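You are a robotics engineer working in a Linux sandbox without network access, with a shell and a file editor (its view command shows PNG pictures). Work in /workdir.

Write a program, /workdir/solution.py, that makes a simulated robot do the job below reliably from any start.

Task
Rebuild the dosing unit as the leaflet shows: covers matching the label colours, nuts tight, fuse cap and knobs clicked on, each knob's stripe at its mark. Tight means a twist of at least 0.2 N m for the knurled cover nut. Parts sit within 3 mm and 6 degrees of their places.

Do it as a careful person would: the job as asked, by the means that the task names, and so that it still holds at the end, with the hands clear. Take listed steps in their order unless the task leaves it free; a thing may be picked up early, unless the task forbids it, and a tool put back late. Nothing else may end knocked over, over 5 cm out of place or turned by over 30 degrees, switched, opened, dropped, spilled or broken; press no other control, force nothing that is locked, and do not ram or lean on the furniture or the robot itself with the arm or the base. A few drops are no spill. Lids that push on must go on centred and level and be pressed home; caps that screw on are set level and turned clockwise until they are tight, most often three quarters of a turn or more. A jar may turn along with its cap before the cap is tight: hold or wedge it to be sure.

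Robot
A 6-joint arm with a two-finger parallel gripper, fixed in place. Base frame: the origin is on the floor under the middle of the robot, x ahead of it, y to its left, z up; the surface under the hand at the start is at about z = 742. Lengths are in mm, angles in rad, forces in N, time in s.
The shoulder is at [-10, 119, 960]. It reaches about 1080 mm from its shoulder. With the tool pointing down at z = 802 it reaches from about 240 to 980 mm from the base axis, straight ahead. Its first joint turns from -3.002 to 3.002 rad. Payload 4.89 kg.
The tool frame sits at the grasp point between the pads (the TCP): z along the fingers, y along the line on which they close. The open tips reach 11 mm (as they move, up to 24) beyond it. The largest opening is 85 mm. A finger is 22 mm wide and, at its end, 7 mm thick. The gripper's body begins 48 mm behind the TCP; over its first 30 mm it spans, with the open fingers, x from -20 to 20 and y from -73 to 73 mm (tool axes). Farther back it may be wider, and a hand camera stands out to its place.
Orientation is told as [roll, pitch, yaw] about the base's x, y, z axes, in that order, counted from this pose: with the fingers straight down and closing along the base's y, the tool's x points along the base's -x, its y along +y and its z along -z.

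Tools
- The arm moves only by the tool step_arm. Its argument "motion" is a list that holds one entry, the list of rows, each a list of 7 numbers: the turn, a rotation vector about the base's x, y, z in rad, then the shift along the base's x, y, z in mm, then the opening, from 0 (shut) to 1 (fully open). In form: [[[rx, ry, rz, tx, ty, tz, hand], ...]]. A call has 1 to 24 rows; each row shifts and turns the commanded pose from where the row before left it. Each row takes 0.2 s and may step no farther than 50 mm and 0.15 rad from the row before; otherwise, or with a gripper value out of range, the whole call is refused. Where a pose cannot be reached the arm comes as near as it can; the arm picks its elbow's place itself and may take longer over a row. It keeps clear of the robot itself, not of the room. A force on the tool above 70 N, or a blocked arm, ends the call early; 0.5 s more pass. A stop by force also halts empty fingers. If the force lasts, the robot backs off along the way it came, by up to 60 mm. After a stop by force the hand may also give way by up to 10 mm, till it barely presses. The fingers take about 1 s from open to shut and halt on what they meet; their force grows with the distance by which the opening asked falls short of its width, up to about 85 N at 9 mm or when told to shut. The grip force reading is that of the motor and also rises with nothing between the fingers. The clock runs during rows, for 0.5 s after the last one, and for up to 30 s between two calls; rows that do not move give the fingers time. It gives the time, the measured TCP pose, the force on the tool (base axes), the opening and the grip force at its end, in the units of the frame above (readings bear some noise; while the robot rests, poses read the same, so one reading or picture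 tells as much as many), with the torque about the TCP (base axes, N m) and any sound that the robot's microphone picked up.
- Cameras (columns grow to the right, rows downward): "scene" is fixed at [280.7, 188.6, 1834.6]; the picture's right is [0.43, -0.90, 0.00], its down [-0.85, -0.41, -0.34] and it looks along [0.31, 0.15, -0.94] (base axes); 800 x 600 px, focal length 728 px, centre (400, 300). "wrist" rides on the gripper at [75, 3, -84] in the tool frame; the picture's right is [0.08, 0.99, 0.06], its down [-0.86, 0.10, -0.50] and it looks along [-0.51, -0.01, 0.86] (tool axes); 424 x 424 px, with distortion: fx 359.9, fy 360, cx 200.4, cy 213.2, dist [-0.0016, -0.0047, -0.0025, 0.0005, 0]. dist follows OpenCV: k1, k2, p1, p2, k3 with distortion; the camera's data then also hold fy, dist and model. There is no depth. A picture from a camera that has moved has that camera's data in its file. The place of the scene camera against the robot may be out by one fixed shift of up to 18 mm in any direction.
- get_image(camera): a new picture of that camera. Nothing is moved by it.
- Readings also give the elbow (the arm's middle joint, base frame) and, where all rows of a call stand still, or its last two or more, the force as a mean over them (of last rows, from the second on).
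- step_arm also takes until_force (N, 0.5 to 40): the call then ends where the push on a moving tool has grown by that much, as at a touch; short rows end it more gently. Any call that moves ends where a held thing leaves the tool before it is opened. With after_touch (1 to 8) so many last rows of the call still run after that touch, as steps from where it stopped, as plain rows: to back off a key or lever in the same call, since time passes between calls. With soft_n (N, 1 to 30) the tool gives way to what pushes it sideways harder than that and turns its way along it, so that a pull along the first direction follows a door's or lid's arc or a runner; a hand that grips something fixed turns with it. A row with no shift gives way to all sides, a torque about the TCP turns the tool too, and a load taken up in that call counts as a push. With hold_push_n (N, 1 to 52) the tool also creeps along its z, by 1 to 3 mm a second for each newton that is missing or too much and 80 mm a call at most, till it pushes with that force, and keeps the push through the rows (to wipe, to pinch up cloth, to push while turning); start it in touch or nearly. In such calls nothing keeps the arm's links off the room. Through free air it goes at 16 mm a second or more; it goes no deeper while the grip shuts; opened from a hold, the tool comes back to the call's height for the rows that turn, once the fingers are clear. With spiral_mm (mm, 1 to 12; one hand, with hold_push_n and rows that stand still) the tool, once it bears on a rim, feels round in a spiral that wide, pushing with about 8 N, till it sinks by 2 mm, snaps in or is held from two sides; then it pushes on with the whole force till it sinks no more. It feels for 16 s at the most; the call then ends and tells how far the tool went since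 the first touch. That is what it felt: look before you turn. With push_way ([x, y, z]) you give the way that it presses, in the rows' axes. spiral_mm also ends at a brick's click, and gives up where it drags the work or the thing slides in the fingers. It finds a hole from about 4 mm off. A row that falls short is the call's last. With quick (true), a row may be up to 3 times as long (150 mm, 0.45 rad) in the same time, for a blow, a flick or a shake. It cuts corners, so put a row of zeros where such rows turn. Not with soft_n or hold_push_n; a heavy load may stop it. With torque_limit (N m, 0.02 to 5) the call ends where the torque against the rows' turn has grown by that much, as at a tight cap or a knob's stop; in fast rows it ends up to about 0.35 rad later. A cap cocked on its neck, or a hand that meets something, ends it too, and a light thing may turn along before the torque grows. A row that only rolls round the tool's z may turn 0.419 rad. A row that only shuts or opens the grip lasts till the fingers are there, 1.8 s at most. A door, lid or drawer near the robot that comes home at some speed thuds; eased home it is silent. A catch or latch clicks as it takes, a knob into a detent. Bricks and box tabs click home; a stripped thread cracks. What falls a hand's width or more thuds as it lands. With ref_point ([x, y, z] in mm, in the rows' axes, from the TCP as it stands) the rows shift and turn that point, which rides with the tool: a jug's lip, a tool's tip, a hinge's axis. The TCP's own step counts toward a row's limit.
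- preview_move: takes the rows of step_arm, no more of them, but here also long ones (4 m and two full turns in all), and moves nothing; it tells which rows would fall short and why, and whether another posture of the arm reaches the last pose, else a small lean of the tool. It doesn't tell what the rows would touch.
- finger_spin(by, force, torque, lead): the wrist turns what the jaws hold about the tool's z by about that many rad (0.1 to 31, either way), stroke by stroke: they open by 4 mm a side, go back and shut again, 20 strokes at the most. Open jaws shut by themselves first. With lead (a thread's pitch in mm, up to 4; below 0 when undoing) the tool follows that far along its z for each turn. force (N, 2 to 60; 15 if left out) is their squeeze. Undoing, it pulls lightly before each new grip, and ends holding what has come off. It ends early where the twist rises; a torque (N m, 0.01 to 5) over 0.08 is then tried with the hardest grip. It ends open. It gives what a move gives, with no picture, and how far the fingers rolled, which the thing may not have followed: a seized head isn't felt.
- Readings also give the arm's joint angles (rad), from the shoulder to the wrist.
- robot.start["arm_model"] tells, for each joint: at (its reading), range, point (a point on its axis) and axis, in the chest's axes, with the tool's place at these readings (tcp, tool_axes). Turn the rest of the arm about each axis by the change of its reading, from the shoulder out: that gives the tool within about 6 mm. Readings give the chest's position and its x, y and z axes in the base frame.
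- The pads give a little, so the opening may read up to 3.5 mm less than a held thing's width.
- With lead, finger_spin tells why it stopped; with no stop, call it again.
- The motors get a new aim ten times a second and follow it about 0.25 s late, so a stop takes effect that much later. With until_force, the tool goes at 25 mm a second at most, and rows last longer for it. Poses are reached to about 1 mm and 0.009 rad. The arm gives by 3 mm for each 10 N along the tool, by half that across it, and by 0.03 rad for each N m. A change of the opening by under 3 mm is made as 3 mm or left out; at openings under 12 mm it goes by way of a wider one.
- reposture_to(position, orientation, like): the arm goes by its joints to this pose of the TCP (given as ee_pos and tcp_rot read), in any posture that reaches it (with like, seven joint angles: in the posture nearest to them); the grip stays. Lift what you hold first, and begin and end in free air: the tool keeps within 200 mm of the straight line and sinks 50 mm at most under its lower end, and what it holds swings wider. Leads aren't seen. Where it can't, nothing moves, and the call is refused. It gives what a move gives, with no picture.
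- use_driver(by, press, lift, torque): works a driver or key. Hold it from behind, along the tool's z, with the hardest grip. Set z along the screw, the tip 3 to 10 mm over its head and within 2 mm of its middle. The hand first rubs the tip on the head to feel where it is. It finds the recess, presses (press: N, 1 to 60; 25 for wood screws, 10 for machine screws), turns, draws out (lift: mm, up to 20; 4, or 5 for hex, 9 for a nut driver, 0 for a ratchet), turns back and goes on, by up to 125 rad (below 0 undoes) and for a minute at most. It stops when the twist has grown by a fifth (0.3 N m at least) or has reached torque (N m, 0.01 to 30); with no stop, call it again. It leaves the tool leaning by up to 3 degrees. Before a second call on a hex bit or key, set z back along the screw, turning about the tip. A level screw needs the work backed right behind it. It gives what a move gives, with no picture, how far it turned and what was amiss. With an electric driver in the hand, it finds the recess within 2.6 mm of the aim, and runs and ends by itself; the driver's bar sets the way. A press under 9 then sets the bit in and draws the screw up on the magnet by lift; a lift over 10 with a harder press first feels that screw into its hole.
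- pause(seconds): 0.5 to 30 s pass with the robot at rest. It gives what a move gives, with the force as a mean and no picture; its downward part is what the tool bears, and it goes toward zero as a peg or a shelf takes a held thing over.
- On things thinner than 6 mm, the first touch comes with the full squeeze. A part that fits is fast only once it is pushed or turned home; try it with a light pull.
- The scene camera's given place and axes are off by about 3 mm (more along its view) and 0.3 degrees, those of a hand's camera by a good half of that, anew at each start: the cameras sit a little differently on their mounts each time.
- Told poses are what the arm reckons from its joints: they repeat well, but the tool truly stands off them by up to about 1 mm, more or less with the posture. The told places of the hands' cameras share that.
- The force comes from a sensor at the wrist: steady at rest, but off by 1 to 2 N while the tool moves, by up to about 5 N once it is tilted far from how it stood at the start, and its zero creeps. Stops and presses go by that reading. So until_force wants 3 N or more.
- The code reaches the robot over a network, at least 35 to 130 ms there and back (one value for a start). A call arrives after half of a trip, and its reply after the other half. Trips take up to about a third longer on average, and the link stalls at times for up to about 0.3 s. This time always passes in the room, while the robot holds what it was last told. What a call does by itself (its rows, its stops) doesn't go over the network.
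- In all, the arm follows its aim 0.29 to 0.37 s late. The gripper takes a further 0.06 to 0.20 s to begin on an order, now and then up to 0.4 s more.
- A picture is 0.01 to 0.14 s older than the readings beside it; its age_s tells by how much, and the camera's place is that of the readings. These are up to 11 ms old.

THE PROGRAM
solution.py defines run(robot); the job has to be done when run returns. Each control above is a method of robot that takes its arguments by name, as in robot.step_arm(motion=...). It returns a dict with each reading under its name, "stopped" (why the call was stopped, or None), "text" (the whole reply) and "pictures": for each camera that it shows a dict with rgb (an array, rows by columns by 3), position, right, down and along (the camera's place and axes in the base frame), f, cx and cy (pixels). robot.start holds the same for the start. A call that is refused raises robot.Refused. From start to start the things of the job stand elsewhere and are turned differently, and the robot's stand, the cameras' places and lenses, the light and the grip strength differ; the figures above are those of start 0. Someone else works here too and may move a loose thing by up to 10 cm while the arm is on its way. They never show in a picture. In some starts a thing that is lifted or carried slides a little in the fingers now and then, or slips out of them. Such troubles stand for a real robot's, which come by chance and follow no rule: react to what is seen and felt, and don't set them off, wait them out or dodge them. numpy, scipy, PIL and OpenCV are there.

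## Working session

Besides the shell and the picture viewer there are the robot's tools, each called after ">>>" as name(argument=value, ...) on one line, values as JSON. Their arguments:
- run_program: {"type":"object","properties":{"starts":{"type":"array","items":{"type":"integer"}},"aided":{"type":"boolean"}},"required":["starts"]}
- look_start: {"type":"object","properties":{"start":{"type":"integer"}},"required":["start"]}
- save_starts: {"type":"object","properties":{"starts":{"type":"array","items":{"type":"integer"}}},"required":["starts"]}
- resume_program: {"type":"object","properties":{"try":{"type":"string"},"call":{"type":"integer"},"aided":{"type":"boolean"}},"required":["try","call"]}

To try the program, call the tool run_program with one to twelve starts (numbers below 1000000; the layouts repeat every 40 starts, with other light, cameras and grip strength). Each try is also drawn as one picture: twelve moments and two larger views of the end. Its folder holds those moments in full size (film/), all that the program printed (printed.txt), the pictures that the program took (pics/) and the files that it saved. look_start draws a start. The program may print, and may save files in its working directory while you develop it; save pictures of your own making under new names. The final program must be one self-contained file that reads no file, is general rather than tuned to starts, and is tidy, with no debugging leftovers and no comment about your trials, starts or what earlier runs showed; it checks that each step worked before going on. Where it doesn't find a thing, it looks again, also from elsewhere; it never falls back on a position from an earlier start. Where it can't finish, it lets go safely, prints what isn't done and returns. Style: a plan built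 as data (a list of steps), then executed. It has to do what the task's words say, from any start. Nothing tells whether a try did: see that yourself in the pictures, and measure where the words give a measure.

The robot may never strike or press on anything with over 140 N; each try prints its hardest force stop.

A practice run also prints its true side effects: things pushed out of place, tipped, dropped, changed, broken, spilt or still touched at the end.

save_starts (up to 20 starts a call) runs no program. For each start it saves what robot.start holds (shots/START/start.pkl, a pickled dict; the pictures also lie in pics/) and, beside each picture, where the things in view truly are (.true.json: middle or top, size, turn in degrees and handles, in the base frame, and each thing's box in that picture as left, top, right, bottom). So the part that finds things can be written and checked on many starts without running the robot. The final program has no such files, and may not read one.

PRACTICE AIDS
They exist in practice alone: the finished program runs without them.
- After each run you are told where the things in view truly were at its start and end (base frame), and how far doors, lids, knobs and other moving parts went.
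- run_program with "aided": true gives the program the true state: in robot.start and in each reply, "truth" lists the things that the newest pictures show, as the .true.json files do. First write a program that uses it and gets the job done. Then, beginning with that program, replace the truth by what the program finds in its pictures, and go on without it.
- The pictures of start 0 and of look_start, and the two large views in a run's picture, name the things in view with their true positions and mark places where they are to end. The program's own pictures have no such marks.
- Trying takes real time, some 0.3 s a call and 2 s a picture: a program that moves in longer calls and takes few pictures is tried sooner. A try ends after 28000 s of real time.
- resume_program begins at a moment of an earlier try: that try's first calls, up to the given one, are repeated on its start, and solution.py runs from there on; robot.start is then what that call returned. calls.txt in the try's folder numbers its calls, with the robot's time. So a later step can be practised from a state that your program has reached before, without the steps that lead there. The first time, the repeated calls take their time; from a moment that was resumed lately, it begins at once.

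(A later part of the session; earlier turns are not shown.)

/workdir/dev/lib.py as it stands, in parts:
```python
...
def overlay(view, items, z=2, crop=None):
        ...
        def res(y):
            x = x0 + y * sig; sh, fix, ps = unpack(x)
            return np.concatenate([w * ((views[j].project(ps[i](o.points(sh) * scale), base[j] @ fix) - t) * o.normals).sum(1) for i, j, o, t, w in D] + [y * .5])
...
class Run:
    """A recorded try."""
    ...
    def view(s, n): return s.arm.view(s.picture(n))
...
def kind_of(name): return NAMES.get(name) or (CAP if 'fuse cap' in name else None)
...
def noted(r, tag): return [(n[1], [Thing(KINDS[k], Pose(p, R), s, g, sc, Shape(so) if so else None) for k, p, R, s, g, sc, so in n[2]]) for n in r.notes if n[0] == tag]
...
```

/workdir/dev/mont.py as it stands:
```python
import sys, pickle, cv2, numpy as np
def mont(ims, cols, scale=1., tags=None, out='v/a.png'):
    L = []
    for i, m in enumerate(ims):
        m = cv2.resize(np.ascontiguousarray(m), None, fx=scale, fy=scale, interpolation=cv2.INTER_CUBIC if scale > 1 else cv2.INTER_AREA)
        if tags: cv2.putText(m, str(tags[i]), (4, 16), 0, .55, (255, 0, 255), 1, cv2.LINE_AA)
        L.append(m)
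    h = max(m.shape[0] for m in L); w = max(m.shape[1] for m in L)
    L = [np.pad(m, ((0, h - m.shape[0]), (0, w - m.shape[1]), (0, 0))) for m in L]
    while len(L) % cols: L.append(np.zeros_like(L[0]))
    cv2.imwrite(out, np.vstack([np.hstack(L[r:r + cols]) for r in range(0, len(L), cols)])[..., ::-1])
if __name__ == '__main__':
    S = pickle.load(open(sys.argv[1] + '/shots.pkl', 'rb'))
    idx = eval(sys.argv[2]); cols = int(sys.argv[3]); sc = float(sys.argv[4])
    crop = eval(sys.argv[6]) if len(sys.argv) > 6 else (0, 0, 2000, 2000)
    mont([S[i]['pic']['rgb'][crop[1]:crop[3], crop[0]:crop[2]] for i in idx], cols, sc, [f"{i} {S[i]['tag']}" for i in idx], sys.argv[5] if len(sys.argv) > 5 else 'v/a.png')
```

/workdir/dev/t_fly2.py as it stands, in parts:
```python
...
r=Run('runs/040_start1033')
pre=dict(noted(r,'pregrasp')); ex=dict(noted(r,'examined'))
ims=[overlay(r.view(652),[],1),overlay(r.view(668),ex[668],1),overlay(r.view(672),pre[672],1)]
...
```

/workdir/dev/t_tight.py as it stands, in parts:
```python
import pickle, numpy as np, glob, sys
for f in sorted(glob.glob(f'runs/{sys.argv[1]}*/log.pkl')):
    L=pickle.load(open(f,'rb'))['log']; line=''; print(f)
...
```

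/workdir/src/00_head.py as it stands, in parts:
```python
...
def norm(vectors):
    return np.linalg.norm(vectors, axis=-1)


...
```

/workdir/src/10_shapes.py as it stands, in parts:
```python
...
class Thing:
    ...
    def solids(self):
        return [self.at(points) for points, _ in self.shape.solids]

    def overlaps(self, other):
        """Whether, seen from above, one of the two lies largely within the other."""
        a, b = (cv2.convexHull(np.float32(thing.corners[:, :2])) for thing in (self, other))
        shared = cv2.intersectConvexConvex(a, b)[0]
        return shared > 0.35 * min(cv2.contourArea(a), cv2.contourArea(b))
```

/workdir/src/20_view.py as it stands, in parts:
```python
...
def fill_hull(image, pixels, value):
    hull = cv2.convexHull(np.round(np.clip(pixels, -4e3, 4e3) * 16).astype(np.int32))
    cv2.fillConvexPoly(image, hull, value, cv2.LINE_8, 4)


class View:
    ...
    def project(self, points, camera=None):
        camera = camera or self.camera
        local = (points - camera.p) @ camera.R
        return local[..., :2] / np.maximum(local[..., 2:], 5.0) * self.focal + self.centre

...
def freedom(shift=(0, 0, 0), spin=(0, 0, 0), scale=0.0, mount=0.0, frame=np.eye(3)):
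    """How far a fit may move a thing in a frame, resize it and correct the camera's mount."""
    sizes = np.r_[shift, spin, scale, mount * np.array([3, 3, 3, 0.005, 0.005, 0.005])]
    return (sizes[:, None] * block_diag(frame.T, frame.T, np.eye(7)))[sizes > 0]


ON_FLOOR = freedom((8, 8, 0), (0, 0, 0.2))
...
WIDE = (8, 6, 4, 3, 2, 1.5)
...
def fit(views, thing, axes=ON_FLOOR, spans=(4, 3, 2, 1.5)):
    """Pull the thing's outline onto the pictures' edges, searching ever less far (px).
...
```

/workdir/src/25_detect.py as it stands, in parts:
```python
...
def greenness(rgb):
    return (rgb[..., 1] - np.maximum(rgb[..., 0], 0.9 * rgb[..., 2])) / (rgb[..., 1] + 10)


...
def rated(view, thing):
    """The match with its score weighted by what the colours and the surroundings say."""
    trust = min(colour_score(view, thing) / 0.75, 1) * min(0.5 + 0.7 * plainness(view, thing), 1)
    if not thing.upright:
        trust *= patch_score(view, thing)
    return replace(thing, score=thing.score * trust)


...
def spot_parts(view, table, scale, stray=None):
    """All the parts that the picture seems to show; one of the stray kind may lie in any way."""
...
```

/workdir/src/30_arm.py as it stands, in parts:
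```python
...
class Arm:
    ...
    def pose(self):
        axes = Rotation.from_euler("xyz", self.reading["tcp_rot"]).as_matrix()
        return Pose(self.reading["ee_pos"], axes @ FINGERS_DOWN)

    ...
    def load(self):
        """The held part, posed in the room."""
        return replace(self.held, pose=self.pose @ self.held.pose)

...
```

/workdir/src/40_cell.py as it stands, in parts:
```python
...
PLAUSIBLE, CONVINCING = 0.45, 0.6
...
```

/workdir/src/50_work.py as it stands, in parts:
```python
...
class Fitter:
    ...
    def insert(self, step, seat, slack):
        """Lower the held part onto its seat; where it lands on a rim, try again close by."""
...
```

View /workdir/v/a.png

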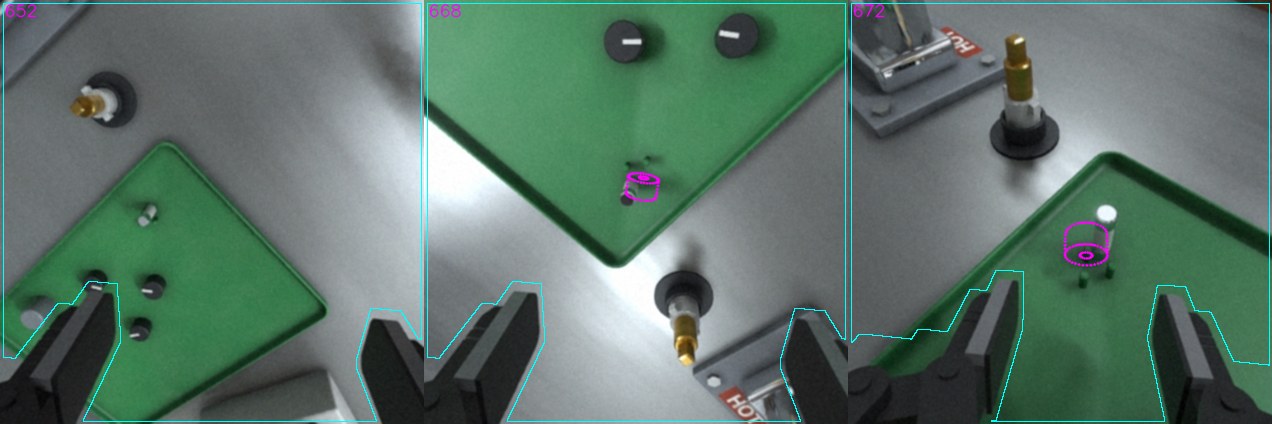

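```bash
cd /workdir && cat src/25_detect.py && sed -n 1,75p src/20_view.py
```

```text
# ------------------------------------------------------------------------ telling things apart

def greenness(rgb):
    return (rgb[..., 1] - np.maximum(rgb[..., 0], 0.9 * rgb[..., 2])) / (rgb[..., 1] + 10)


def large_patches(mask):
    """The (column, row) places of each of the mask's larger patches."""
    labels, _ = ndimage.label(mask)
    sizes = np.bincount(labels[mask], minlength=1)
    return [np.argwhere(labels == index)[:, ::-1]
            for index in np.flatnonzero(sizes > sizes.max() / 5)]


def hue_and_saturation(rgb):
    hsv = cv2.cvtColor(np.float32(np.maximum(rgb, 0) + 20)[None], cv2.COLOR_RGB2HSV)[0]
    return hsv[:, 0], hsv[:, 1]


def may_be(rgb, paints):
    """Whether each colour can show that paint, allowing for a camera's colour cast."""
    hue, saturation = hue_and_saturation(rgb)
    own_hue, own_saturation = hue_and_saturation(PAINT_COLOURS[paints])
    return np.where(own_saturation > 0.4,
                    (saturation > 0.3) & (abs(wrap(hue - own_hue, 360)) < 19),
                    (saturation < 0.4) & (greenness(rgb) < 0.25))


def beside_edges(view, thing):
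    """The thing's outline, with the colours just inside and just outside of it."""
    outline = trace(view, thing)
    if len(outline.share) < 8:
        return None
    places = view.project(thing.at(outline.points(thing.shape)))
    return outline, *sample(view.rgb, np.stack([places + k * outline.normals for k in (-2, 3)]))


def on_tray(view, thing):
    sides = beside_edges(view, replace(thing, ground="unknown"))
    return bool(sides) and np.mean(greenness(sides[2][sides[0].outer == 0]) > 0.2) > 0.5


def colour_score(view, thing):
    """Share of the outline along which the thing has the tint that it should have."""
    sides = beside_edges(view, thing)
    if not sides:
        return 0.0
    outline, inside, _ = sides
    any_tint = ("chrome", "face", "hole", "steel")[:4 - thing.upright]
    weights = outline.lengths * ~np.isin(outline.inner, list(map(PAINT_NAMES.index, any_tint)))
    return 1 - weights @ ~may_be(inside, outline.inner) / (weights.sum() + 1e-6)


def in_view(view, thing):
    return view.shows(thing.at(thing.shape.points)).mean()


def plainness(view, thing):
    """Share of the thing's silhouette that has a plain floor around it."""
    outline = trace(view, replace(thing, ground="unknown"))
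    rim = outline.outer == 0
    if rim.sum() < 8:
        return 0.0
    places = view.project(thing.at(outline.points(thing.shape)))[rim]
    band = places[:, None] + outline.normals[rim, None] * np.arange(5, 11)[:, None]
    return np.average(sample(view.slope, band).max(1) < 12, weights=outline.lengths[rim] + 1e-9)


def patch_score(view, thing):
    """How far the patch that the thing covers is unlike all around it, and of the right grey."""
    covered = np.zeros_like(view.free)
    fill_hull(covered, view.project(thing.corners), 1)
    ring = abs(cv2.distanceTransform(1 - covered, cv2.DIST_L2, 3) - 6.5) < 1.5
    inside, around = view.rgb[cv2.erode(covered, None) > 0], view.rgb[ring][::2]
    if not (len(inside) and len(around)):
        return 0.0
    inside = inside[::len(inside) // 300 + 1]
    contrast = np.minimum(norm(inside[:, None] - around).min(1), 20).mean()
    grey = np.percentile(inside.min(1) * may_be(inside, [PAINT_NAMES.index("grey")]), 75)
    mismatch = abs(grey - np.clip(grey, *thing.kind.greys))
    return min(0.4 + 0.06 * contrast, 1.1) * max(1 - mismatch / 40, 0.5)


def rated(view, thing):
    """The match with its score weighted by what the colours and the surroundings say."""
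    trust = min(colour_score(view, thing) / 0.75, 1) * min(0.5 + 0.7 * plainness(view, thing), 1)
    if not thing.upright:
        trust *= patch_score(view, thing)
    return replace(thing, score=thing.score * trust)


def resting(kind, point, scale, tilt=0):
    """The part at rest on a level floor, with its axis tilted by so many degrees."""
    if not tilt:
        return Thing(kind, Pose(point), scale)
    spin = yawed(np.pi / 4 if kind is HUB else 0)
    part = Thing(kind, Pose(R=turn([np.radians(tilt), 0, 0]) @ spin), scale)
    return part.moved(point - part.foot)


def odd_spots(view, count=12):
    """The pixels around which the colour differs most from that of the wider surroundings."""
    floor = cv2.medianBlur(np.uint8(np.clip(view.rgb, 0, 255)), 71)
    difference = cv2.erode(np.float32(norm(view.rgb - floor) * view.free), np.ones((5, 5)))
    oddness = cv2.GaussianBlur(np.minimum(difference, 60), (0, 0), 7)
    peaks = np.argwhere((oddness == ndimage.maximum_filter(oddness, 41)) & (oddness > 5))
    return peaks[np.argsort(-oddness[tuple(peaks.T)])[:count], ::-1]


def matches(view, kind, tilt, table, scale):
    """Places on the table or in a tray at which the picture's edges suit such a part."""
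    floor = table + TRAY_FLOOR / 2
    pattern = resting(kind, view.cast(view.centre + [0, 20], floor), scale, tilt)
    cell, step = (2.0, 8) if kind.radius > 30 else (1.0, 15)
    yaws = all_turns(1 + kind.reversible if tilt % 180 else kind.fold, step)
    if tilt and kind is not FUSE:
        # The outline of a bulky toppled part changes too much to be slid over the whole picture.
        shifts = view.cast(odd_spots(view), pattern.middle[2]) - pattern.middle
        found = [match for shift, some in product(shifts, np.array_split(yaws, 4))
                 for match in search(view, pattern.moved(shift), kind.radius, cell, some)]
    else:
        found = search(view, pattern, 0.65 * norm(view.camera.p - pattern.foot), cell, yaws, 12)
        found = [match for match in found if match.score > 0.4]
    for match in found:
        tray = on_tray(view, match)
        level = match.middle[2] + TRAY_FLOOR * (0.5 if tray else -0.5)
        match = match.moved(view.cast(view.project(match.middle), level) - match.middle)
        match.ground = "tray" if tray else "unknown"
        if kind in COVERS.values():
            match = max((replace(match, kind=cover, shape=None) for cover in COVERS.values()),
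                        key=lambda cover: colour_score(view, cover))
        if colour_score(view, match) > 0.3 and in_view(view, match) > 0.7:
            yield match


def spot_parts(view, table, scale, stray=None):
    """All the parts that the picture seems to show; one of the stray kind may lie in any way."""
    ways = [(kind, 0) for kind in (TUBE, HUB, COVERS["red"], NUT, FUSE, CAP, KNOB)]
    ways += [(kind, tilt) for kind in {FUSE, stray or FUSE} for tilt in kind.tilts]
    for kind, tilt in ways:
        for match in matches(view, kind, tilt, table, scale):
            best = fit([view], match)[0]
            may_lean = match.kind is stray and kind.radius > 15
            for axes in (ON_FLOOR, ANY_POSE, ANY_POSE)[:1 + 2 * may_lean]:
                if best.score < 0.65:
                    match = fit([view], match, axes, WIDE)[0]
                    best = best_of([best, match])
            yield rated(view, best)


def likeliest_pose(views, guesses):
    """Fit each guess to all the views, and return the one with the most confirmed outline."""
    def support(part, doubt):
        return (part.score - doubt) * sum(trace(view, part).lengths.sum() for view in views)

    guesses += [guess.moved(yaw=np.pi) for guess in guesses if not guess.upright]
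    fits = [(fit(views, guess, axes, WIDE)[0], doubt)
            for guess in guesses for axes, doubt in ((ON_FLOOR, 0.3), (ANY_POSE, 0.38))]
    part = max(fits, key=lambda pair: support(*pair))[0]
    return best_of(rated(view, part) for view in views)


def with_rollers_found(views, hub):
    """The upright hub, turned so that its rollers lie on edges, however faint."""
    def support(view, turned):
        outline = trace(view, turned)
        places = view.project(turned.at(outline.points(turned.shape)))
        offsets, strengths = find_edges(view, outline, places, 2)
        weights = outline.lengths * (outline.inner == PAINT_NAMES.index("white"))
        hits = np.minimum(strengths / 6, 1) * np.exp(-0.5 * offsets ** 2)
        return weights @ hits / (weights.sum() + 10)

    hubs = [hub.moved(yaw=yaw - np.pi / 4) for yaw in all_turns(HUB.fold, 2)]
    merits = [sum(support(view, turned) for view in views) for turned in hubs]
    return hubs[np.argmax(ndimage.gaussian_filter1d(merits, 1, mode="wrap"))]


def with_stripe_found(view, knob):
    """The upright knob, turned as the sides of its stripe alone tell."""
    stripe = replace(knob, shape=Shape(KNOB.shape.solids[-1:]), ground="dark")
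    stripe = fit([view], stripe, freedom((2, 2, 0), (0, 0, 0.2)), (3, 2, 1.5))[0]
    return knob.moved(yaw=stripe.pose.yaw - knob.pose.yaw) if stripe.score > 0.7 else knob
# ------------------------------------------------------------------------------ pictures

def tip_reach(width):
    """How far the finger tips reach beyond the TCP at this opening."""
    return np.sqrt(57.5 ** 2 - (width / 2 - 5.5) ** 2) - 33.0


def hand_boxes(width):
    """The gripper as boxes in the tool frame."""
    tip, half = tip_reach(width), width / 2
    finger = [box(-11, 11, half, half + 7.5, tip - 38, tip),
              box(-7.5, 7.5, half + 7, half + 14.5, tip - 38, tip - 8),
              box(-14, 14, half + 1, half + 33, tip - 60, tip - 39),
              box(-19.5, 19.5, half + 1, half + 16, tip - 75, tip - 41),
              box(-14, 14, half + 1, min(half + 46, 74), tip - 78, tip - 58)]
    return finger + [part * [1, -1, 1] for part in finger] + [box(-20, 20, -73, 73, -90, -50),
                                                              box(-40, 40, -45, 45, -240, -70)]


def camera_pose(picture):
    axes = np.column_stack([picture["right"], picture["down"], picture["along"]])
    return Pose(picture["position"], Rotation.from_matrix(axes).as_matrix())


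def sample(image, pixels, mode=cv2.INTER_LINEAR):
    """The image's values at an array of pixel places; zero outside it."""
    places = np.float32(pixels).reshape(-1, 2)
    rows = np.pad(places, ((0, 256 - len(places) % 256), (0, 0))).reshape(-1, 256, 2)
    values = cv2.remap(image, rows, None, mode).reshape(-1, *image.shape[2:])
    return values[:len(places)].reshape(pixels.shape[:-1] + image.shape[2:])


def fill_hull(image, pixels, value):
    hull = cv2.convexHull(np.round(np.clip(pixels, -4e3, 4e3) * 16).astype(np.int32))
    cv2.fillConvexPoly(image, hull, value, cv2.LINE_8, 4)


class View:
    """An undistorted picture, its camera's pose and a mask of the pixels that show the room."""

    def __init__(self, picture, camera, tool=None, width=None):
        self.camera, self.tool = camera, tool
        self.focal = np.array([picture["f"], picture.get("fy", picture["f"])])
        self.centre = np.array([picture["cx"], picture["cy"]])
        self.rgb = np.asarray(picture["rgb"], np.float32)
        self.free = np.ones(self.rgb.shape[:2], np.uint8)
        if "dist" in picture:
            K = np.array([[self.focal[0], 0, self.centre[0]], [0, self.focal[1], self.centre[1]],
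                          [0, 0, 1]])
            grid = cv2.initUndistortRectifyMap(K, np.asarray(picture["dist"], float), None, K,
                                               self.free.shape[::-1], cv2.CV_32FC2)[0]
            self.rgb = sample(self.rgb, grid, cv2.INTER_CUBIC)
            self.free = sample(self.free, grid, cv2.INTER_NEAREST)
        if tool is not None:
            for points in hand_boxes(width):
                fill_hull(self.free, self.project(tool(points)), 0)
        self.free = cv2.erode(self.free, np.ones((7, 7), np.uint8), borderValue=0)
        self.rgb = cv2.GaussianBlur(self.rgb, (0, 0), 0.6)
        smooth = cv2.GaussianBlur(self.rgb, (0, 0), 0.8)
        self.slope = norm(np.dstack(np.gradient(smooth, axis=(0, 1))))

    def project(self, points, camera=None):
        camera = camera or self.camera
        local = (points - camera.p) @ camera.R
        return local[..., :2] / np.maximum(local[..., 2:], 5.0) * self.focal + self.centre

    def cast(self, pixels, z):
        """Where the rays through these pixels meet the level plane at height z."""
        flat = (np.asarray(pixels, float) - self.centre) / self.focal
        rays = flat @ self.camera.R[:, :2].T + self.camera.R[:, 2]
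        return self.camera.p + rays * (z - self.camera.p[2]) / rays[..., 2:]

    def shows(self, points):
        return sample(self.free, self.project(points), cv2.INTER_NEAREST) > 0
```

```bash
cd /workdir && sed -n 75,270p src/20_view.py; ls runs/*/log.pkl | wc -l; ls -d runs/*/log.pkl | tr '\n' ' ' | sed 's#runs/##g; s#/log.pkl##g; s#_start#:#g'; nproc
```

```text
    def without(self, points):
        """A copy in which what these points enclose is masked out."""
        view = copy(self)
        view.free = self.free.copy()
        points = points[(points - self.camera.p) @ self.camera.R[:, 2] > 20]
        if len(points):
            fill_hull(view.free, self.project(points), 0)
        return view

    def colours(self, points):
        return sample(self.rgb, self.project(points))


# ------------------------------------------------------------------------- outline fitting

@dataclass
class Outline:
    """Sample points on the visible edges of a shape in one view."""
    ends: np.ndarray        # the two model corners between which each sample lies
    share: np.ndarray       # how far along from the first to the second
    normals: np.ndarray     # outward, in the picture
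    lengths: np.ndarray     # px of edge that each sample counts for
    inner: np.ndarray       # paint on either side
    outer: np.ndarray

    def points(self, shape):
        a, b = shape.points[self.ends[:, 0]], shape.points[self.ends[:, 1]]
        return a + (b - a) * self.share[:, None]


def trace(view, thing):
    """Draw the thing back to front and return its visible edges between different paints."""
    shape = thing.shape
    pixels = view.project(thing.at(shape.points))
    eye = thing.pose.inverse()(view.camera.p) / thing.scale
    nearness = -norm(shape.middles[:, :2] - eye[:2])
    order = np.lexsort((nearness, shape.thick, -abs(shape.bases - eye[2])))
    layers = np.zeros(np.multiply(view.free.shape, 3), np.uint8)
    ends, ranks = [], []
    for rank, index in enumerate(order, 1):
        first, last = shape.starts[index:index + 2]
        fill_hull(layers, pixels[first:last] * 3, rank)
        hull = first + cv2.convexHull(np.float32(pixels[first:last]), returnPoints=False)[:, 0]
        ends.append(np.c_[hull, np.roll(hull, -1)])
        ranks.append(np.full(len(hull), rank))
    ends, ranks = np.vstack(ends), np.concatenate(ranks)
    spans = pixels[ends[:, 1]] - pixels[ends[:, 0]]
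    counts = np.clip(np.ceil(norm(spans) / 4), 1, 80).astype(int)
    edge = np.repeat(np.arange(len(ends)), counts)
    share = (np.arange(len(edge)) - (np.cumsum(counts) - counts)[edge] + 0.5) / counts[edge]
    places = pixels[ends[edge, 0]] + spans[edge] * share[:, None]
    normals = unit_vector(spans[edge][:, ::-1] * [1, -1])
    sides = places[:, None] + normals[:, None] * np.array([-0.8, 1.2])[:, None]
    seen = sample(layers, sides * 3, cv2.INTER_NEAREST)
    paint = np.r_[PAINT_NAMES.index(thing.ground), shape.paints[order]]
    own, outer = paint[ranks[edge]], paint[seen[:, 1]]
    keep = ((paint[seen[:, 0]] == own) & (outer != own) & (seen[:, 1] < ranks[edge])
            & sample(view.free, sides, cv2.INTER_NEAREST).all(1))
    mirrored = (own == PAINT_NAMES.index("chrome")) & (seen[:, 1] == 0)
    lengths = (norm(spans) / counts)[edge] * np.where(mirrored, 0.3, 1.0)
    return Outline(*(x[keep] for x in (ends[edge], share, normals, lengths, own, outer)))


def find_edges(view, outline, places, span):
    """Search along each normal; return the offset (px) and the strength of the best edge."""
    steps = np.arange(-span - 1.0, span + 1.01, 0.5)
    line = places[:, None] + outline.normals[:, None] * steps[:, None]
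    along = outline.normals[:, None, ::-1] * [1, -1]
    profile = sum(sample(view.rgb, line + along * k) for k in (-1.2, 0, 1.2)) / 3
    fall = profile[:, :-2] - profile[:, 2:]
    inner, outer = PAINT_COLOURS[outline.inner], PAINT_COLOURS[outline.outer]
    known = inner.any(1) & outer.any(1) & (norm(inner - outer) > 60)
    response = np.where(known[:, None], np.einsum("nkc,nc->nk", fall, unit_vector(inner - outer)),
                        norm(fall))
    before, here, after = response[:, :-2], response[:, 1:-1], response[:, 2:]
    peak = (here >= before) & (here > after) & (here > 0)
    peak &= sample(view.free, line[:, 2:-2], cv2.INTER_NEAREST) > 0
    best = np.argmax(peak * here * np.exp(-0.5 * (steps[2:-2] / span) ** 2), axis=1)
    a, b, c, found = (x[np.arange(len(best)), best] for x in (before, here, after, peak))
    between = 0.25 * (a - c) / np.minimum(a - 2 * b + c, -1e-6)
    return steps[2:-2][best] + between * found, b * found


def freedom(shift=(0, 0, 0), spin=(0, 0, 0), scale=0.0, mount=0.0, frame=np.eye(3)):
    """How far a fit may move a thing in a frame, resize it and correct the camera's mount."""
    sizes = np.r_[shift, spin, scale, mount * np.array([3, 3, 3, 0.005, 0.005, 0.005])]
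    return (sizes[:, None] * block_diag(frame.T, frame.T, np.eye(7)))[sizes > 0]


ON_FLOOR = freedom((8, 8, 0), (0, 0, 0.2))
ANY_POSE = freedom((8, 8, 8), (0.2, 0.2, 0.2))
WIDE = (8, 6, 4, 3, 2, 1.5)


def adjusted(thing, step):
    """The thing and the mount correction that a vector like those of freedom() stands for."""
    moved = replace(thing, pose=thing.pose.nudged(step), scale=thing.scale + step[6])
    return moved, Pose().nudged(step[7:])


def fit(views, thing, axes=ON_FLOOR, spans=(4, 3, 2, 1.5)):
    """Pull the thing's outline onto the pictures' edges, searching ever less far (px).

    Returns the fitted thing and the correction of the camera's mount.
    """
    x = np.zeros(len(axes))
    score = 0.0
    for span in spans:
        current, mount = adjusted(thing, x @ axes)
        matches, strengths, lengths = [], [], []
        for view in views:
            outline = trace(view, current)
            if len(outline.share):
                points = outline.points(thing.shape)
                places = view.project(current.at(points), view.camera @ mount)
                offsets, strength = find_edges(view, outline, places, span)
                matches.append((view, points, outline.normals,
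                                places + outline.normals * offsets[:, None]))
                strengths.append(strength)
                lengths.append(outline.lengths)
        if not matches:
            return replace(thing, score=0.0), Pose()

        def misses(x):
            moved, mount = adjusted(thing, x @ axes)
            return np.concatenate([
                ((view.project(moved.at(points), view.camera @ mount) - edges) * normals).sum(1)
                for view, points, normals, edges in matches])

        strengths, lengths = np.concatenate(strengths), np.concatenate(lengths)
        miss = misses(x)
        slopes = np.array([(misses(x + step) - miss) / 1e-3 for step in np.eye(len(x)) * 1e-3])
        for _ in range(4 if len(x) else 0):
            weights = lengths * np.minimum(strengths / 15, 1) / (1 + (miss * 3 / span) ** 2) ** 2
            step = -np.linalg.solve(slopes * weights @ slopes.T + 2 * np.eye(len(x)),
                                    slopes * weights @ miss + 2 * x)
            x, miss = x + step, miss + step @ slopes
        hits = np.clip(strengths / 4 - 0.5, 0, 1) * np.exp(-0.5 * (miss / 0.8) ** 2)
        score = hits @ lengths / lengths.sum()
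    fitted, mount = adjusted(thing, x @ axes)
    return replace(fitted, score=score), mount


def edge_field(view, grid):
    """Edge directions on a grid of room points, as doubled angles of length up to 1."""
    pixels = view.project(grid)
    stride = np.median(norm(pixels[1:] - pixels[:-1]))
    rgb = sample(cv2.GaussianBlur(view.rgb, (0, 0), max(0.6 * stride, 0.5)), pixels)
    gy, gx = np.gradient(rgb, axis=(0, 1))
    xx, yy, xy = (gx * gx).sum(2), (gy * gy).sum(2), (gx * gy).sum(2)
    gain = sample(view.free, pixels, cv2.INTER_NEAREST) / (xx + yy + 25)
    return (xx - yy) * gain, 2 * xy * gain


def search(view, thing, reach, cell, yaws=(0.0,), count=1):
    """Slide the thing's outline over a square around it; return the best matches."""
    middle = thing.middle
    size = int(norm((thing.corners - middle)[:, :2]).max() / cell) + 4
    ticks = np.arange(-int(reach / cell) - size, int(reach / cell) + size + 1) * cell
    grid = middle + np.dstack([*np.meshgrid(ticks, ticks), np.zeros((len(ticks),) * 2)])
    fields = edge_field(view, grid)
    depth = 1.5 * cell * norm(view.camera.p - middle) / reach
    best, best_yaw = np.zeros(grid.shape[:2]), np.zeros(grid.shape[:2])
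    for yaw in yaws:
        turned = thing.moved(yaw=yaw)
        outline = trace(view, turned)
        if len(outline.share) < 8:
            continue
        points = turned.at(outline.points(thing.shape))
        places = view.project(points)
        flat = view.cast(places, middle[2])
        along = view.cast(places + outline.normals[:, ::-1] * [1, -1], middle[2]) - flat
        angles = 2 * np.arctan2(along[:, 0], -along[:, 1])
        weights = outline.lengths * np.exp(-((points[:, 2] - middle[2]) / depth) ** 2) + 1e-9
        cells = np.clip(np.round((flat - middle) / cell).astype(int) + size, 0, 2 * size)
        match = 0.0
        for values, wanted in zip(fields, (np.cos(angles), np.sin(angles))):
            kernel = np.zeros((2 * size + 1,) * 2, np.float32)
            np.add.at(kernel, (cells[:, 1], cells[:, 0]), wanted * weights / weights.sum())
            match = match + cv2.filter2D(values, -1, kernel, borderType=cv2.BORDER_CONSTANT)
        best_yaw[match > best] = yaw
        best = np.maximum(best, match)
    best, best_yaw, grid = (x[size:-size, size:-size] for x in (best, best_yaw, grid))
    peaks = np.argwhere((best == ndimage.maximum_filter(best, size // 2 * 2 + 1)) & (best > 0.25))
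    peaks = sorted(map(tuple, peaks), key=lambda peak: -best[peak])[:count]
    return [replace(thing.moved(grid[peak] - middle, best_yaw[peak]), score=best[peak])
            for peak in peaks]


def best_of(things):
    return max(things, key=lambda thing: thing.score, default=None)


def all_turns(fold, step):
    return np.arange(0, 2 * np.pi / fold - 1e-6, np.radians(step)) if fold else np.zeros(1)
82
007:1 007:15 007:2 007:37 008:0 009:1000 009:1001 009:1002 009:1003 009:1004 009:1005 009:1015 009:1037 010:1005 014:1000 014:1002 014:1004 014:1015 014:1037 016:1002 016:1004 016:1008 016:1010 016:1015 016:1028 016:1032 016:1037 018:1004 018:1006 018:1007 018:1008 018:1009 018:1011 018:1012 018:1013 018:1014 018:1015 018:1016 018:1037 019:1013 020:1017 020:1018 020:1019 020:1020 020:1021 022:1022 022:1023 022:1024 022:1025 022:1026 022:1027 022:1029 022:1030 022:1031 022:1033 022:1034 022:1035 024:1009 024:1023 024:1027 024:1029 024:1030 024:1035 024:1036 024:1038 024:1039 027:2021 027:2022 033:2009 033:2021 033:2023 033:2024 033:2025 033:2061 036:117 036:2037 036:277 037:277 038:277 040:1006 040:1017 040:1033 2
```

```bash
cd /workdir && cat > dev/t_exam.py <<'E'
from lib import *
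def green_share(view,thing):
    covered=np.zeros_like(view.free)
    for pts in thing.solids(): fill_hull(covered,view.project(pts),1)
    inside=view.rgb[(cv2.erode(covered,None)*view.free)>0]
    return np.mean(greenness(inside)>0.25) if len(inside) else 0
out=[]
for d in sorted(glob.glob('runs/0[2-4]*/log.pkl')):
    d=d[:-8]; r=Run(d)
    if not hasattr(r,'unit'): continue
    for n,(p,) in noted(r,'examined'):
        i=r.pics.index(n); 
        try: views=[r.view(k) for k in r.pics[i-2:i+1]]
        except Exception as e: print('skip',d,n); continue
        T=[t for t in r.log[n]['reply'].get('truth') or [] if kind_of(t['name'])]
        same=min([norm(np.subtract(t['centre'],p.middle)[:2]) for t in T if kind_of(t['name']) is p.kind],default=999)
        other=min([(norm(np.subtract(t['centre'],p.middle)[:2]),t['name']) for t in T if kind_of(t['name']) is not p.kind],default=(999,''))
        raw=fit(views,p,freedom(),(1.5,))[0]
        out.append(dict(d=d,n=n,kind=p.kind.name,up=p.upright,tilt=p.pose.tilt,score=p.score,margin=p.margin,same=same,other=other,green=[green_share(v,p) for v in views],rated=[rated(v,raw).score for v in views],raw=raw.score,
           im=np.hstack([overlay(v,[p],1,crop=45) for v in views])))
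pickle.dump(out,open('v/exam.pkl','wb')); print(len(out))
E
time python3 dev/t_exam.py 2>&1 | tail -5
python3 - <<'E'
import pickle,numpy as np,collections
O=pickle.load(open('/workdir/v/exam.pkl','rb'))
G=collections.defaultdict(list)
for o in O:
    if o['margin']>0 or (not o['up'] and o['score']>.53):
        G[(o['kind'].split()[-1],'up' if o['up'] else 'top','true' if o['same']<(25 if o['kind']=='tube' else 8) else '?')].append(o)
for k,v in sorted(G.items()):
    f=lambda x:np.round(np.percentile(x,[0,10,50,90,100]),2).tolist()
    print(k,len(v),'score',f([o['score'] for o in v]),'green',f([np.mean(o['green']) for o in v]))
E
```

```text
982
('cap', 'top', '?') 40 score [0.49, 0.61, 0.72, 0.84, 0.88] green [0.0, 0.0, 0.0, 0.0, 0.0]
('cap', 'up', '?') 5 score [0.59, 0.61, 0.65, 0.76, 0.77] green [0.0, 0.0, 0.0, 0.01, 0.02]
('cover', 'up', 'true') 20 score [0.69, 0.73, 0.79, 0.82, 0.83] green [0.0, 0.0, 0.0, 0.0, 0.0]
('fuse', 'top', 'true') 66 score [0.56, 0.68, 0.78, 0.88, 0.92] green [0.0, 0.0, 0.06, 0.09, 0.33]
('fuse', 'up', 'true') 26 score [0.71, 0.74, 0.79, 0.82, 0.86] green [0.0, 0.0, 0.0, 0.22, 0.3]
('hub', 'top', 'true') 23 score [0.67, 0.71, 0.75, 0.8, 0.8] green [0.0, 0.0, 0.0, 0.0, 0.0]
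('hub', 'up', 'true') 34 score [0.64, 0.69, 0.79, 0.85, 0.87] green [0.0, 0.0, 0.0, 0.0, 0.02]
('knob', 'top', '?') 45 score [0.64, 0.67, 0.8, 0.92, 0.96] green [0.0, 0.0, 0.0, 0.09, 0.16]
('knob', 'top', 'true') 12 score [0.57, 0.59, 0.69, 0.73, 0.75] green [0.04, 0.06, 0.1, 0.15, 0.16]
('knob', 'up', '?') 16 score [0.62, 0.65, 0.92, 0.95, 0.97] green [0.0, 0.02, 0.07, 0.15, 0.16]
('knob', 'up', 'true') 8 score [0.88, 0.89, 0.92, 0.94, 0.95] green [0.0, 0.04, 0.13, 0.15, 0.16]
('nut', 'top', '?') 53 score [0.48, 0.49, 0.58, 0.7, 0.75] green [0.0, 0.0, 0.17, 0.56, 0.97]
('nut', 'top', 'true') 18 score [0.49, 0.49, 0.55, 0.76, 0.77] green [0.0, 0.0, 0.18, 0.27, 0.27]
('nut', 'up', '?') 38 score [0.63, 0.66, 0.78, 0.86, 0.91] green [0.0, 0.0, 0.0, 0.17, 0.21]
('nut', 'up', 'true') 57 score [0.65, 0.74, 0.8, 0.85, 0.9] green [0.0, 0.0, 0.14, 0.19, 0.23]
('tube', 'up', 'true') 71 score [0.7, 0.76, 0.83, 0.89, 0.9] green [0.0, 0.0, 0.0, 0.0, 0.0]
real	2m48.659s
user	2m45.347s
sys	0m11.947s
```

```bash
cd /workdir && python3 - <<'E'
import pickle,numpy as np,sys
sys.path.insert(0,'dev')
from mont import mont
O=pickle.load(open('/workdir/v/exam.pkl','rb'))
v=sorted([o for o in O if o['kind']=='nut' and not o['up'] and o['margin']>0],key=lambda o:-np.mean(o['green']))
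for o in v[:16]: print(o['d'][5:],o['n'],round(o['score'],2),np.round(o['green'],2),np.round(o['rated'],2),round(o['raw'],2),round(o['same']),round(o['other'][0]),o['other'][1])
v=v[:12]+sorted(v[12:],key=lambda o:o['score'])[:28]
mont([o['im'] for o in v],5,1,[f"{o['score']:.2f} g{np.mean(o['green']):.2f} {o['d'][5:8]}:{o['d'][-2:]}:{o['n']} {'T' if o['same']<8 else ''}" for o in v])
E
```

```text
022_start1027 3632 0.51 [1.  0.9 1. ] [0.13 0.16 0.13] 0.5 230 55 ceramic fuse
022_start1027 2546 0.5 [1.   1.   0.44] [0.12 0.12 0.25] 0.49 407 241 ceramic fuse
022_start1027 708 0.51 [0.88 0.72 0.7 ] [0.12 0.24 0.23] 0.41 161 379 cream squeeze tube
040_start1033 511 0.5 [0.52 0.79 0.79] [0.51 0.19 0.16] 0.46 280 6 ceramic fuse
040_start1033 668 0.52 [0.51 0.79 0.79] [0.5  0.18 0.15] 0.46 283 8 ceramic fuse
040_start1033 659 0.48 [0.51 0.6  0.7 ] [0.48 0.23 0.29] 0.43 278 3 ceramic fuse
020_start1019 2273 0.48 [0.36 0.4  0.38] [0.53 0.53 0.53] 0.48 235 112 ceramic fuse
022_start1027 589 0.48 [0.25 0.48 0.29] [0.22 0.12 0.24] 0.46 197 196 black speed knob
022_start1027 4247 0.51 [0.26 0.46 0.27] [0.26 0.13 0.27] 0.5 416 244 ceramic fuse
020_start1019 1929 0.6 [0.43 0.28 0.21] [0.67 0.67 0.67] 0.61 233 114 ceramic fuse
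020_start1019 1313 0.58 [0.43 0.27 0.22] [0.64 0.64 0.64] 0.58 233 114 ceramic fuse
020_start1019 999 0.67 [0.38 0.25 0.3 ] [0.74 0.74 0.74] 0.67 222 103 black speed knob
020_start1019 1273 0.58 [0.43 0.26 0.22] [0.65 0.65 0.65] 0.59 233 114 ceramic fuse
020_start1019 968 0.59 [0.44 0.27 0.19] [0.64 0.64 0.64] 0.58 233 114 ceramic fuse
020_start1019 2282 0.57 [0.4  0.29 0.16] [0.62 0.62 0.62] 0.57 234 113 ceramic fuse
024_start1035 324 0.7 [0.24 0.31 0.29] [0.7 0.7 0.7] 0.63 357 40 ceramic fuse
```

View /workdir/v/a.png

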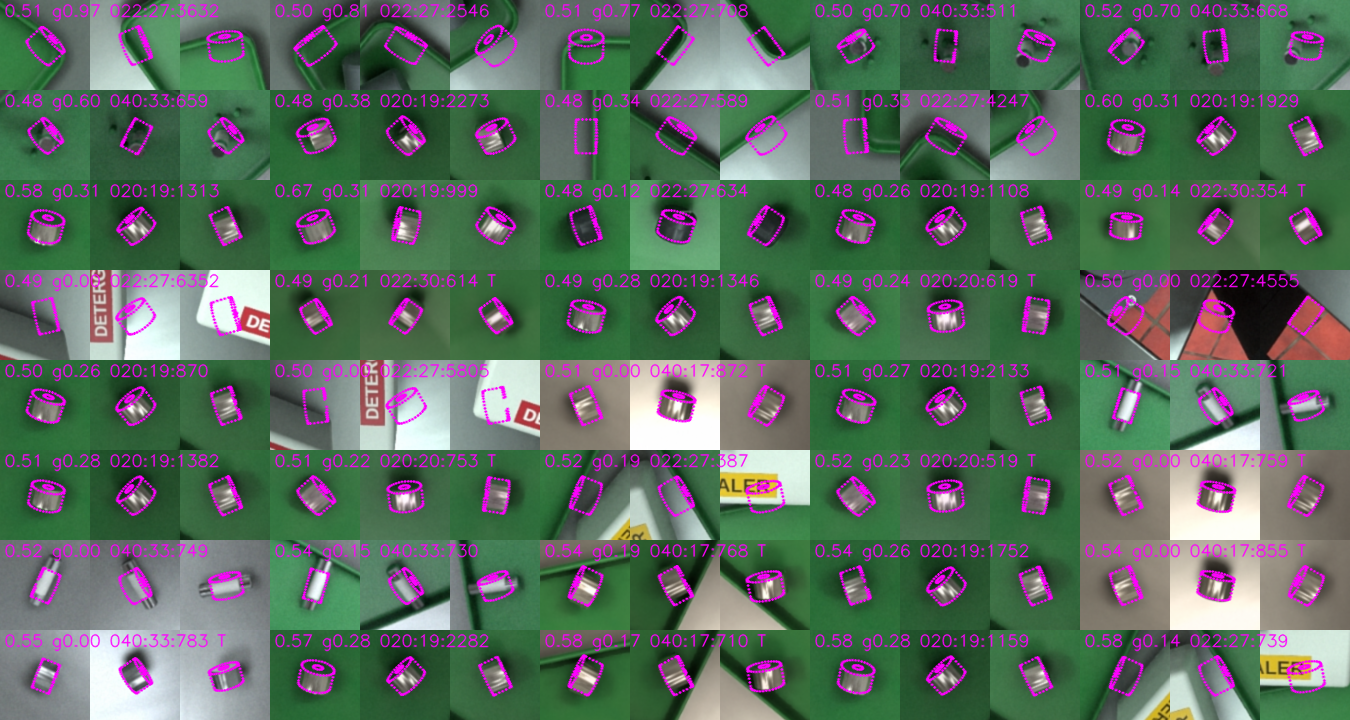

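```bash
cd /workdir && cat > dev/t_rival.py <<'E'
from lib import *
from multiprocessing import Pool
cv2.setNumThreads(1)
O=pickle.load(open('v/exam.pkl','rb'))
O=[o for o in O if (o['margin']>0 or (not o['up'] and o['score']>.53)) and (not o['up'] or o['score']<.75)]
def work(d):
    r=Run(d); ex=dict(noted(r,'examined')); res=[]
    for o in [o for o in O if o['d']==d][:22]:
        p=ex[o['n']][0]; i=r.pics.index(o['n']); views=[r.view(k) for k in r.pics[i-2:i+1]]
        rivals=[g for v in views for g in spot_parts(v,r.table,p.scale) if g.kind is not p.kind and g.overlaps(p) and g.score>PLAUSIBLE]
        o['single']=max([(round(g.score,2),g.kind.name) for g in rivals],default=None)
        fits=[fit(views,g,ON_FLOOR,WIDE)[0] for g in rivals]
        o['rival']=max([(round(float(np.median([rated(v,g).score for v in views])),2),g.kind.name,g.upright) for g in fits],default=None)
        res.append(o)
    return res
with Pool(2) as P: R=sum(P.map(work,sorted({o['d'] for o in O}),1),[])
pickle.dump(R,open('v/rival.pkl','wb')); print(len(R))
E
time OMP_NUM_THREADS=1 OPENBLAS_NUM_THREADS=1 timeout 570 python3 dev/t_rival.py 2>&1 | tail -5
python3 - <<'E'
import pickle,numpy as np,collections
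O=pickle.load(open('/workdir/v/exam.pkl','rb'))
for o in O:
    if (o['margin']>0) and max(o['rated'])>.45 and np.median(o['rated'])<max(o['rated'])-.06:
        print(o['d'][5:],o['n'],o['kind'],o['up'],round(o['score'],2),round(o['margin'],2),np.round(o['rated'],2),round(o['same']))
E
```

```text
020_start1018 1266 knob False 0.58 0.1 [0.63 0.51 0.56] 0
020_start1018 1324 knob False 0.66 0.18 [0.72 0.51 0.58] 392
020_start1018 1333 knob False 0.65 0.17 [0.71 0.52 0.54] 393
020_start1019 622 hub False 0.77 0.29 [0.76 0.78 0.85] 1
020_start1019 2639 knob False 0.65 0.17 [0.65 0.51 0.72] 0
020_start1019 2670 knob False 0.64 0.16 [0.57 0.49 0.7 ] 0
020_start1021 638 nut False 0.63 0.15 [0.67 0.35 0.42] 334
020_start1021 648 nut False 0.67 0.19 [0.69 0.37 0.42] 333
020_start1021 882 nut False 0.72 0.24 [0.73 0.43 0.63] 60
020_start1021 988 nut False 0.74 0.26 [0.75 0.39 0.64] 60
020_start1021 1056 nut False 0.75 0.27 [0.75 0.39 0.67] 58
020_start1021 1215 knob False 0.7 0.22 [0.6  0.77 0.65] 294
020_start1021 1224 knob False 0.67 0.19 [0.63 0.74 0.59] 294
022_start1027 5080 nut False 0.72 0.24 [0.79 0.72 0.5 ] 1
024_start1030 224 nut True 0.89 0.29 [0.89 0.81 0.8 ] 0
036_start117 59 fuse False 0.91 0.26 [0.91 0.5  0.49] 1
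036_start117 69 fuse False 0.8 0.15 [0.81 0.44 0.44] 1
036_start2037 73 fuse False 0.75 0.1 [0.74 0.49 0.66] 2
038_start277 97 fuse False 0.8 0.15 [0.8  0.45 0.5 ] 0
038_start277 123 fuse False 0.69 0.04 [0.68 0.42 0.54] 0
038_start277 143 fuse False 0.75 0.1 [0.75 0.37 0.67] 0
038_start277 182 fuse False 0.78 0.13 [0.78 0.37 0.67] 0
038_start277 208 fuse False 0.87 0.22 [0.79 0.55 0.87] 0
038_start277 217 fuse False 0.85 0.2 [0.77 0.53 0.86] 1
040_start1006 806 fuse False 0.92 0.27 [0.87 0.75 0.6 ] 2
040_start1006 815 fuse False 0.82 0.17 [0.83 0.71 0.6 ] 1
040_start1006 829 fuse False 0.72 0.07 [0.59 0.71 0.52] 1
040_start1006 846 fuse False 0.73 0.08 [0.61 0.72 0.66] 1
040_start1006 855 fuse False 0.71 0.06 [0.64 0.71 0.61] 1
040_start1006 871 fuse False 0.67 0.02 [0.67 0.56 0.53] 1
040_start1006 890 fuse False 0.72 0.07 [0.72 0.62 0.57] 2
040_start1006 899 fuse False 0.7 0.05 [0.69 0.62 0.56] 1
040_start1006 907 fuse False 0.7 0.05 [0.71 0.59 0.55] 2
040_start1006 916 fuse False 0.71 0.06 [0.71 0.6  0.58] 1
040_start1006 1091 fuse False 0.67 0.02 [0.66 0.57 0.51] 1
040_start1017 759 nut False 0.52 0.04 [0.52 0.36 0.46] 1
040_start1017 787 nut False 0.75 0.27 [0.75 0.39 0.51] 0
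040_start1017 796 nut False 0.75 0.27 [0.75 0.37 0.53] 0
040_start1017 1055 fuse cap False 0.54 0.06 [0.53 0.44 0.41] 999
040_start1017 1082 fuse cap False 0.58 0.1 [0.58 0.45 0.41] 999
040_start1017 1101 fuse cap False 0.65 0.17 [0.65 0.45 0.53] 999
040_start1017 1128 fuse cap False 0.54 0.06 [0.54 0.42 0.45] 999
040_start1033 468 nut True 0.83 0.23 [0.83 0.77 0.76] 61
040_start1033 511 nut False 0.5 0.02 [0.51 0.19 0.16] 280
040_start1033 659 nut False 0.48 0.0 [0.48 0.23 0.29] 278
040_start1033 668 nut False 0.52 0.04 [0.5  0.18 0.15] 283
040_start1033 783 nut False 0.55 0.07 [0.54 0.32 0.37] 0
040_start1033 1103 fuse False 0.74 0.09 [0.   0.43 0.72] 1
040_start1033 1112 fuse False 0.75 0.1 [0.   0.47 0.75] 1
040_start1033 1126 fuse False 0.75 0.1 [0.13 0.37 0.75] 0
040_start1033 1135 fuse False 0.8 0.15 [0.13 0.38 0.8 ] 0
040_start1033 1239 fuse cap False 0.84 0.36 [0.81 0.68 0.65] 999
040_start1033 1333 fuse cap False 0.79 0.31 [0.8  0.67 0.74] 999
040_start1033 1387 fuse cap False 0.49 0.01 [0.5  0.35 0.41] 999
040_start1033 1491 fuse cap False 0.79 0.31 [0.79 0.69 0.67] 999
040_start1033 1505 fuse cap False 0.81 0.33 [0.79 0.72 0.63] 999
040_start1033 1582 fuse cap False 0.78 0.3 [0.76 0.63 0.62] 999
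040_start1033 1596 fuse cap False 0.77 0.29 [0.75 0.61 0.63] 999
040_start1033 1632 fuse cap False 0.77 0.29 [0.77 0.62 0.69] 999
040_start1033 1647 fuse cap False 0.77 0.29 [0.76 0.67 0.68] 999
040_start1033 1656 fuse cap False 0.78 0.3 [0.78 0.64 0.71] 999
040_start1033 1752 knob False 0.92 0.44 [0.86 0.92 0.86] 60
040_start1033 1761 knob False 0.91 0.43 [0.81 0.9  0.84] 60
real	9m30.038s
user	0m0.654s
sys	0m0.135s
```

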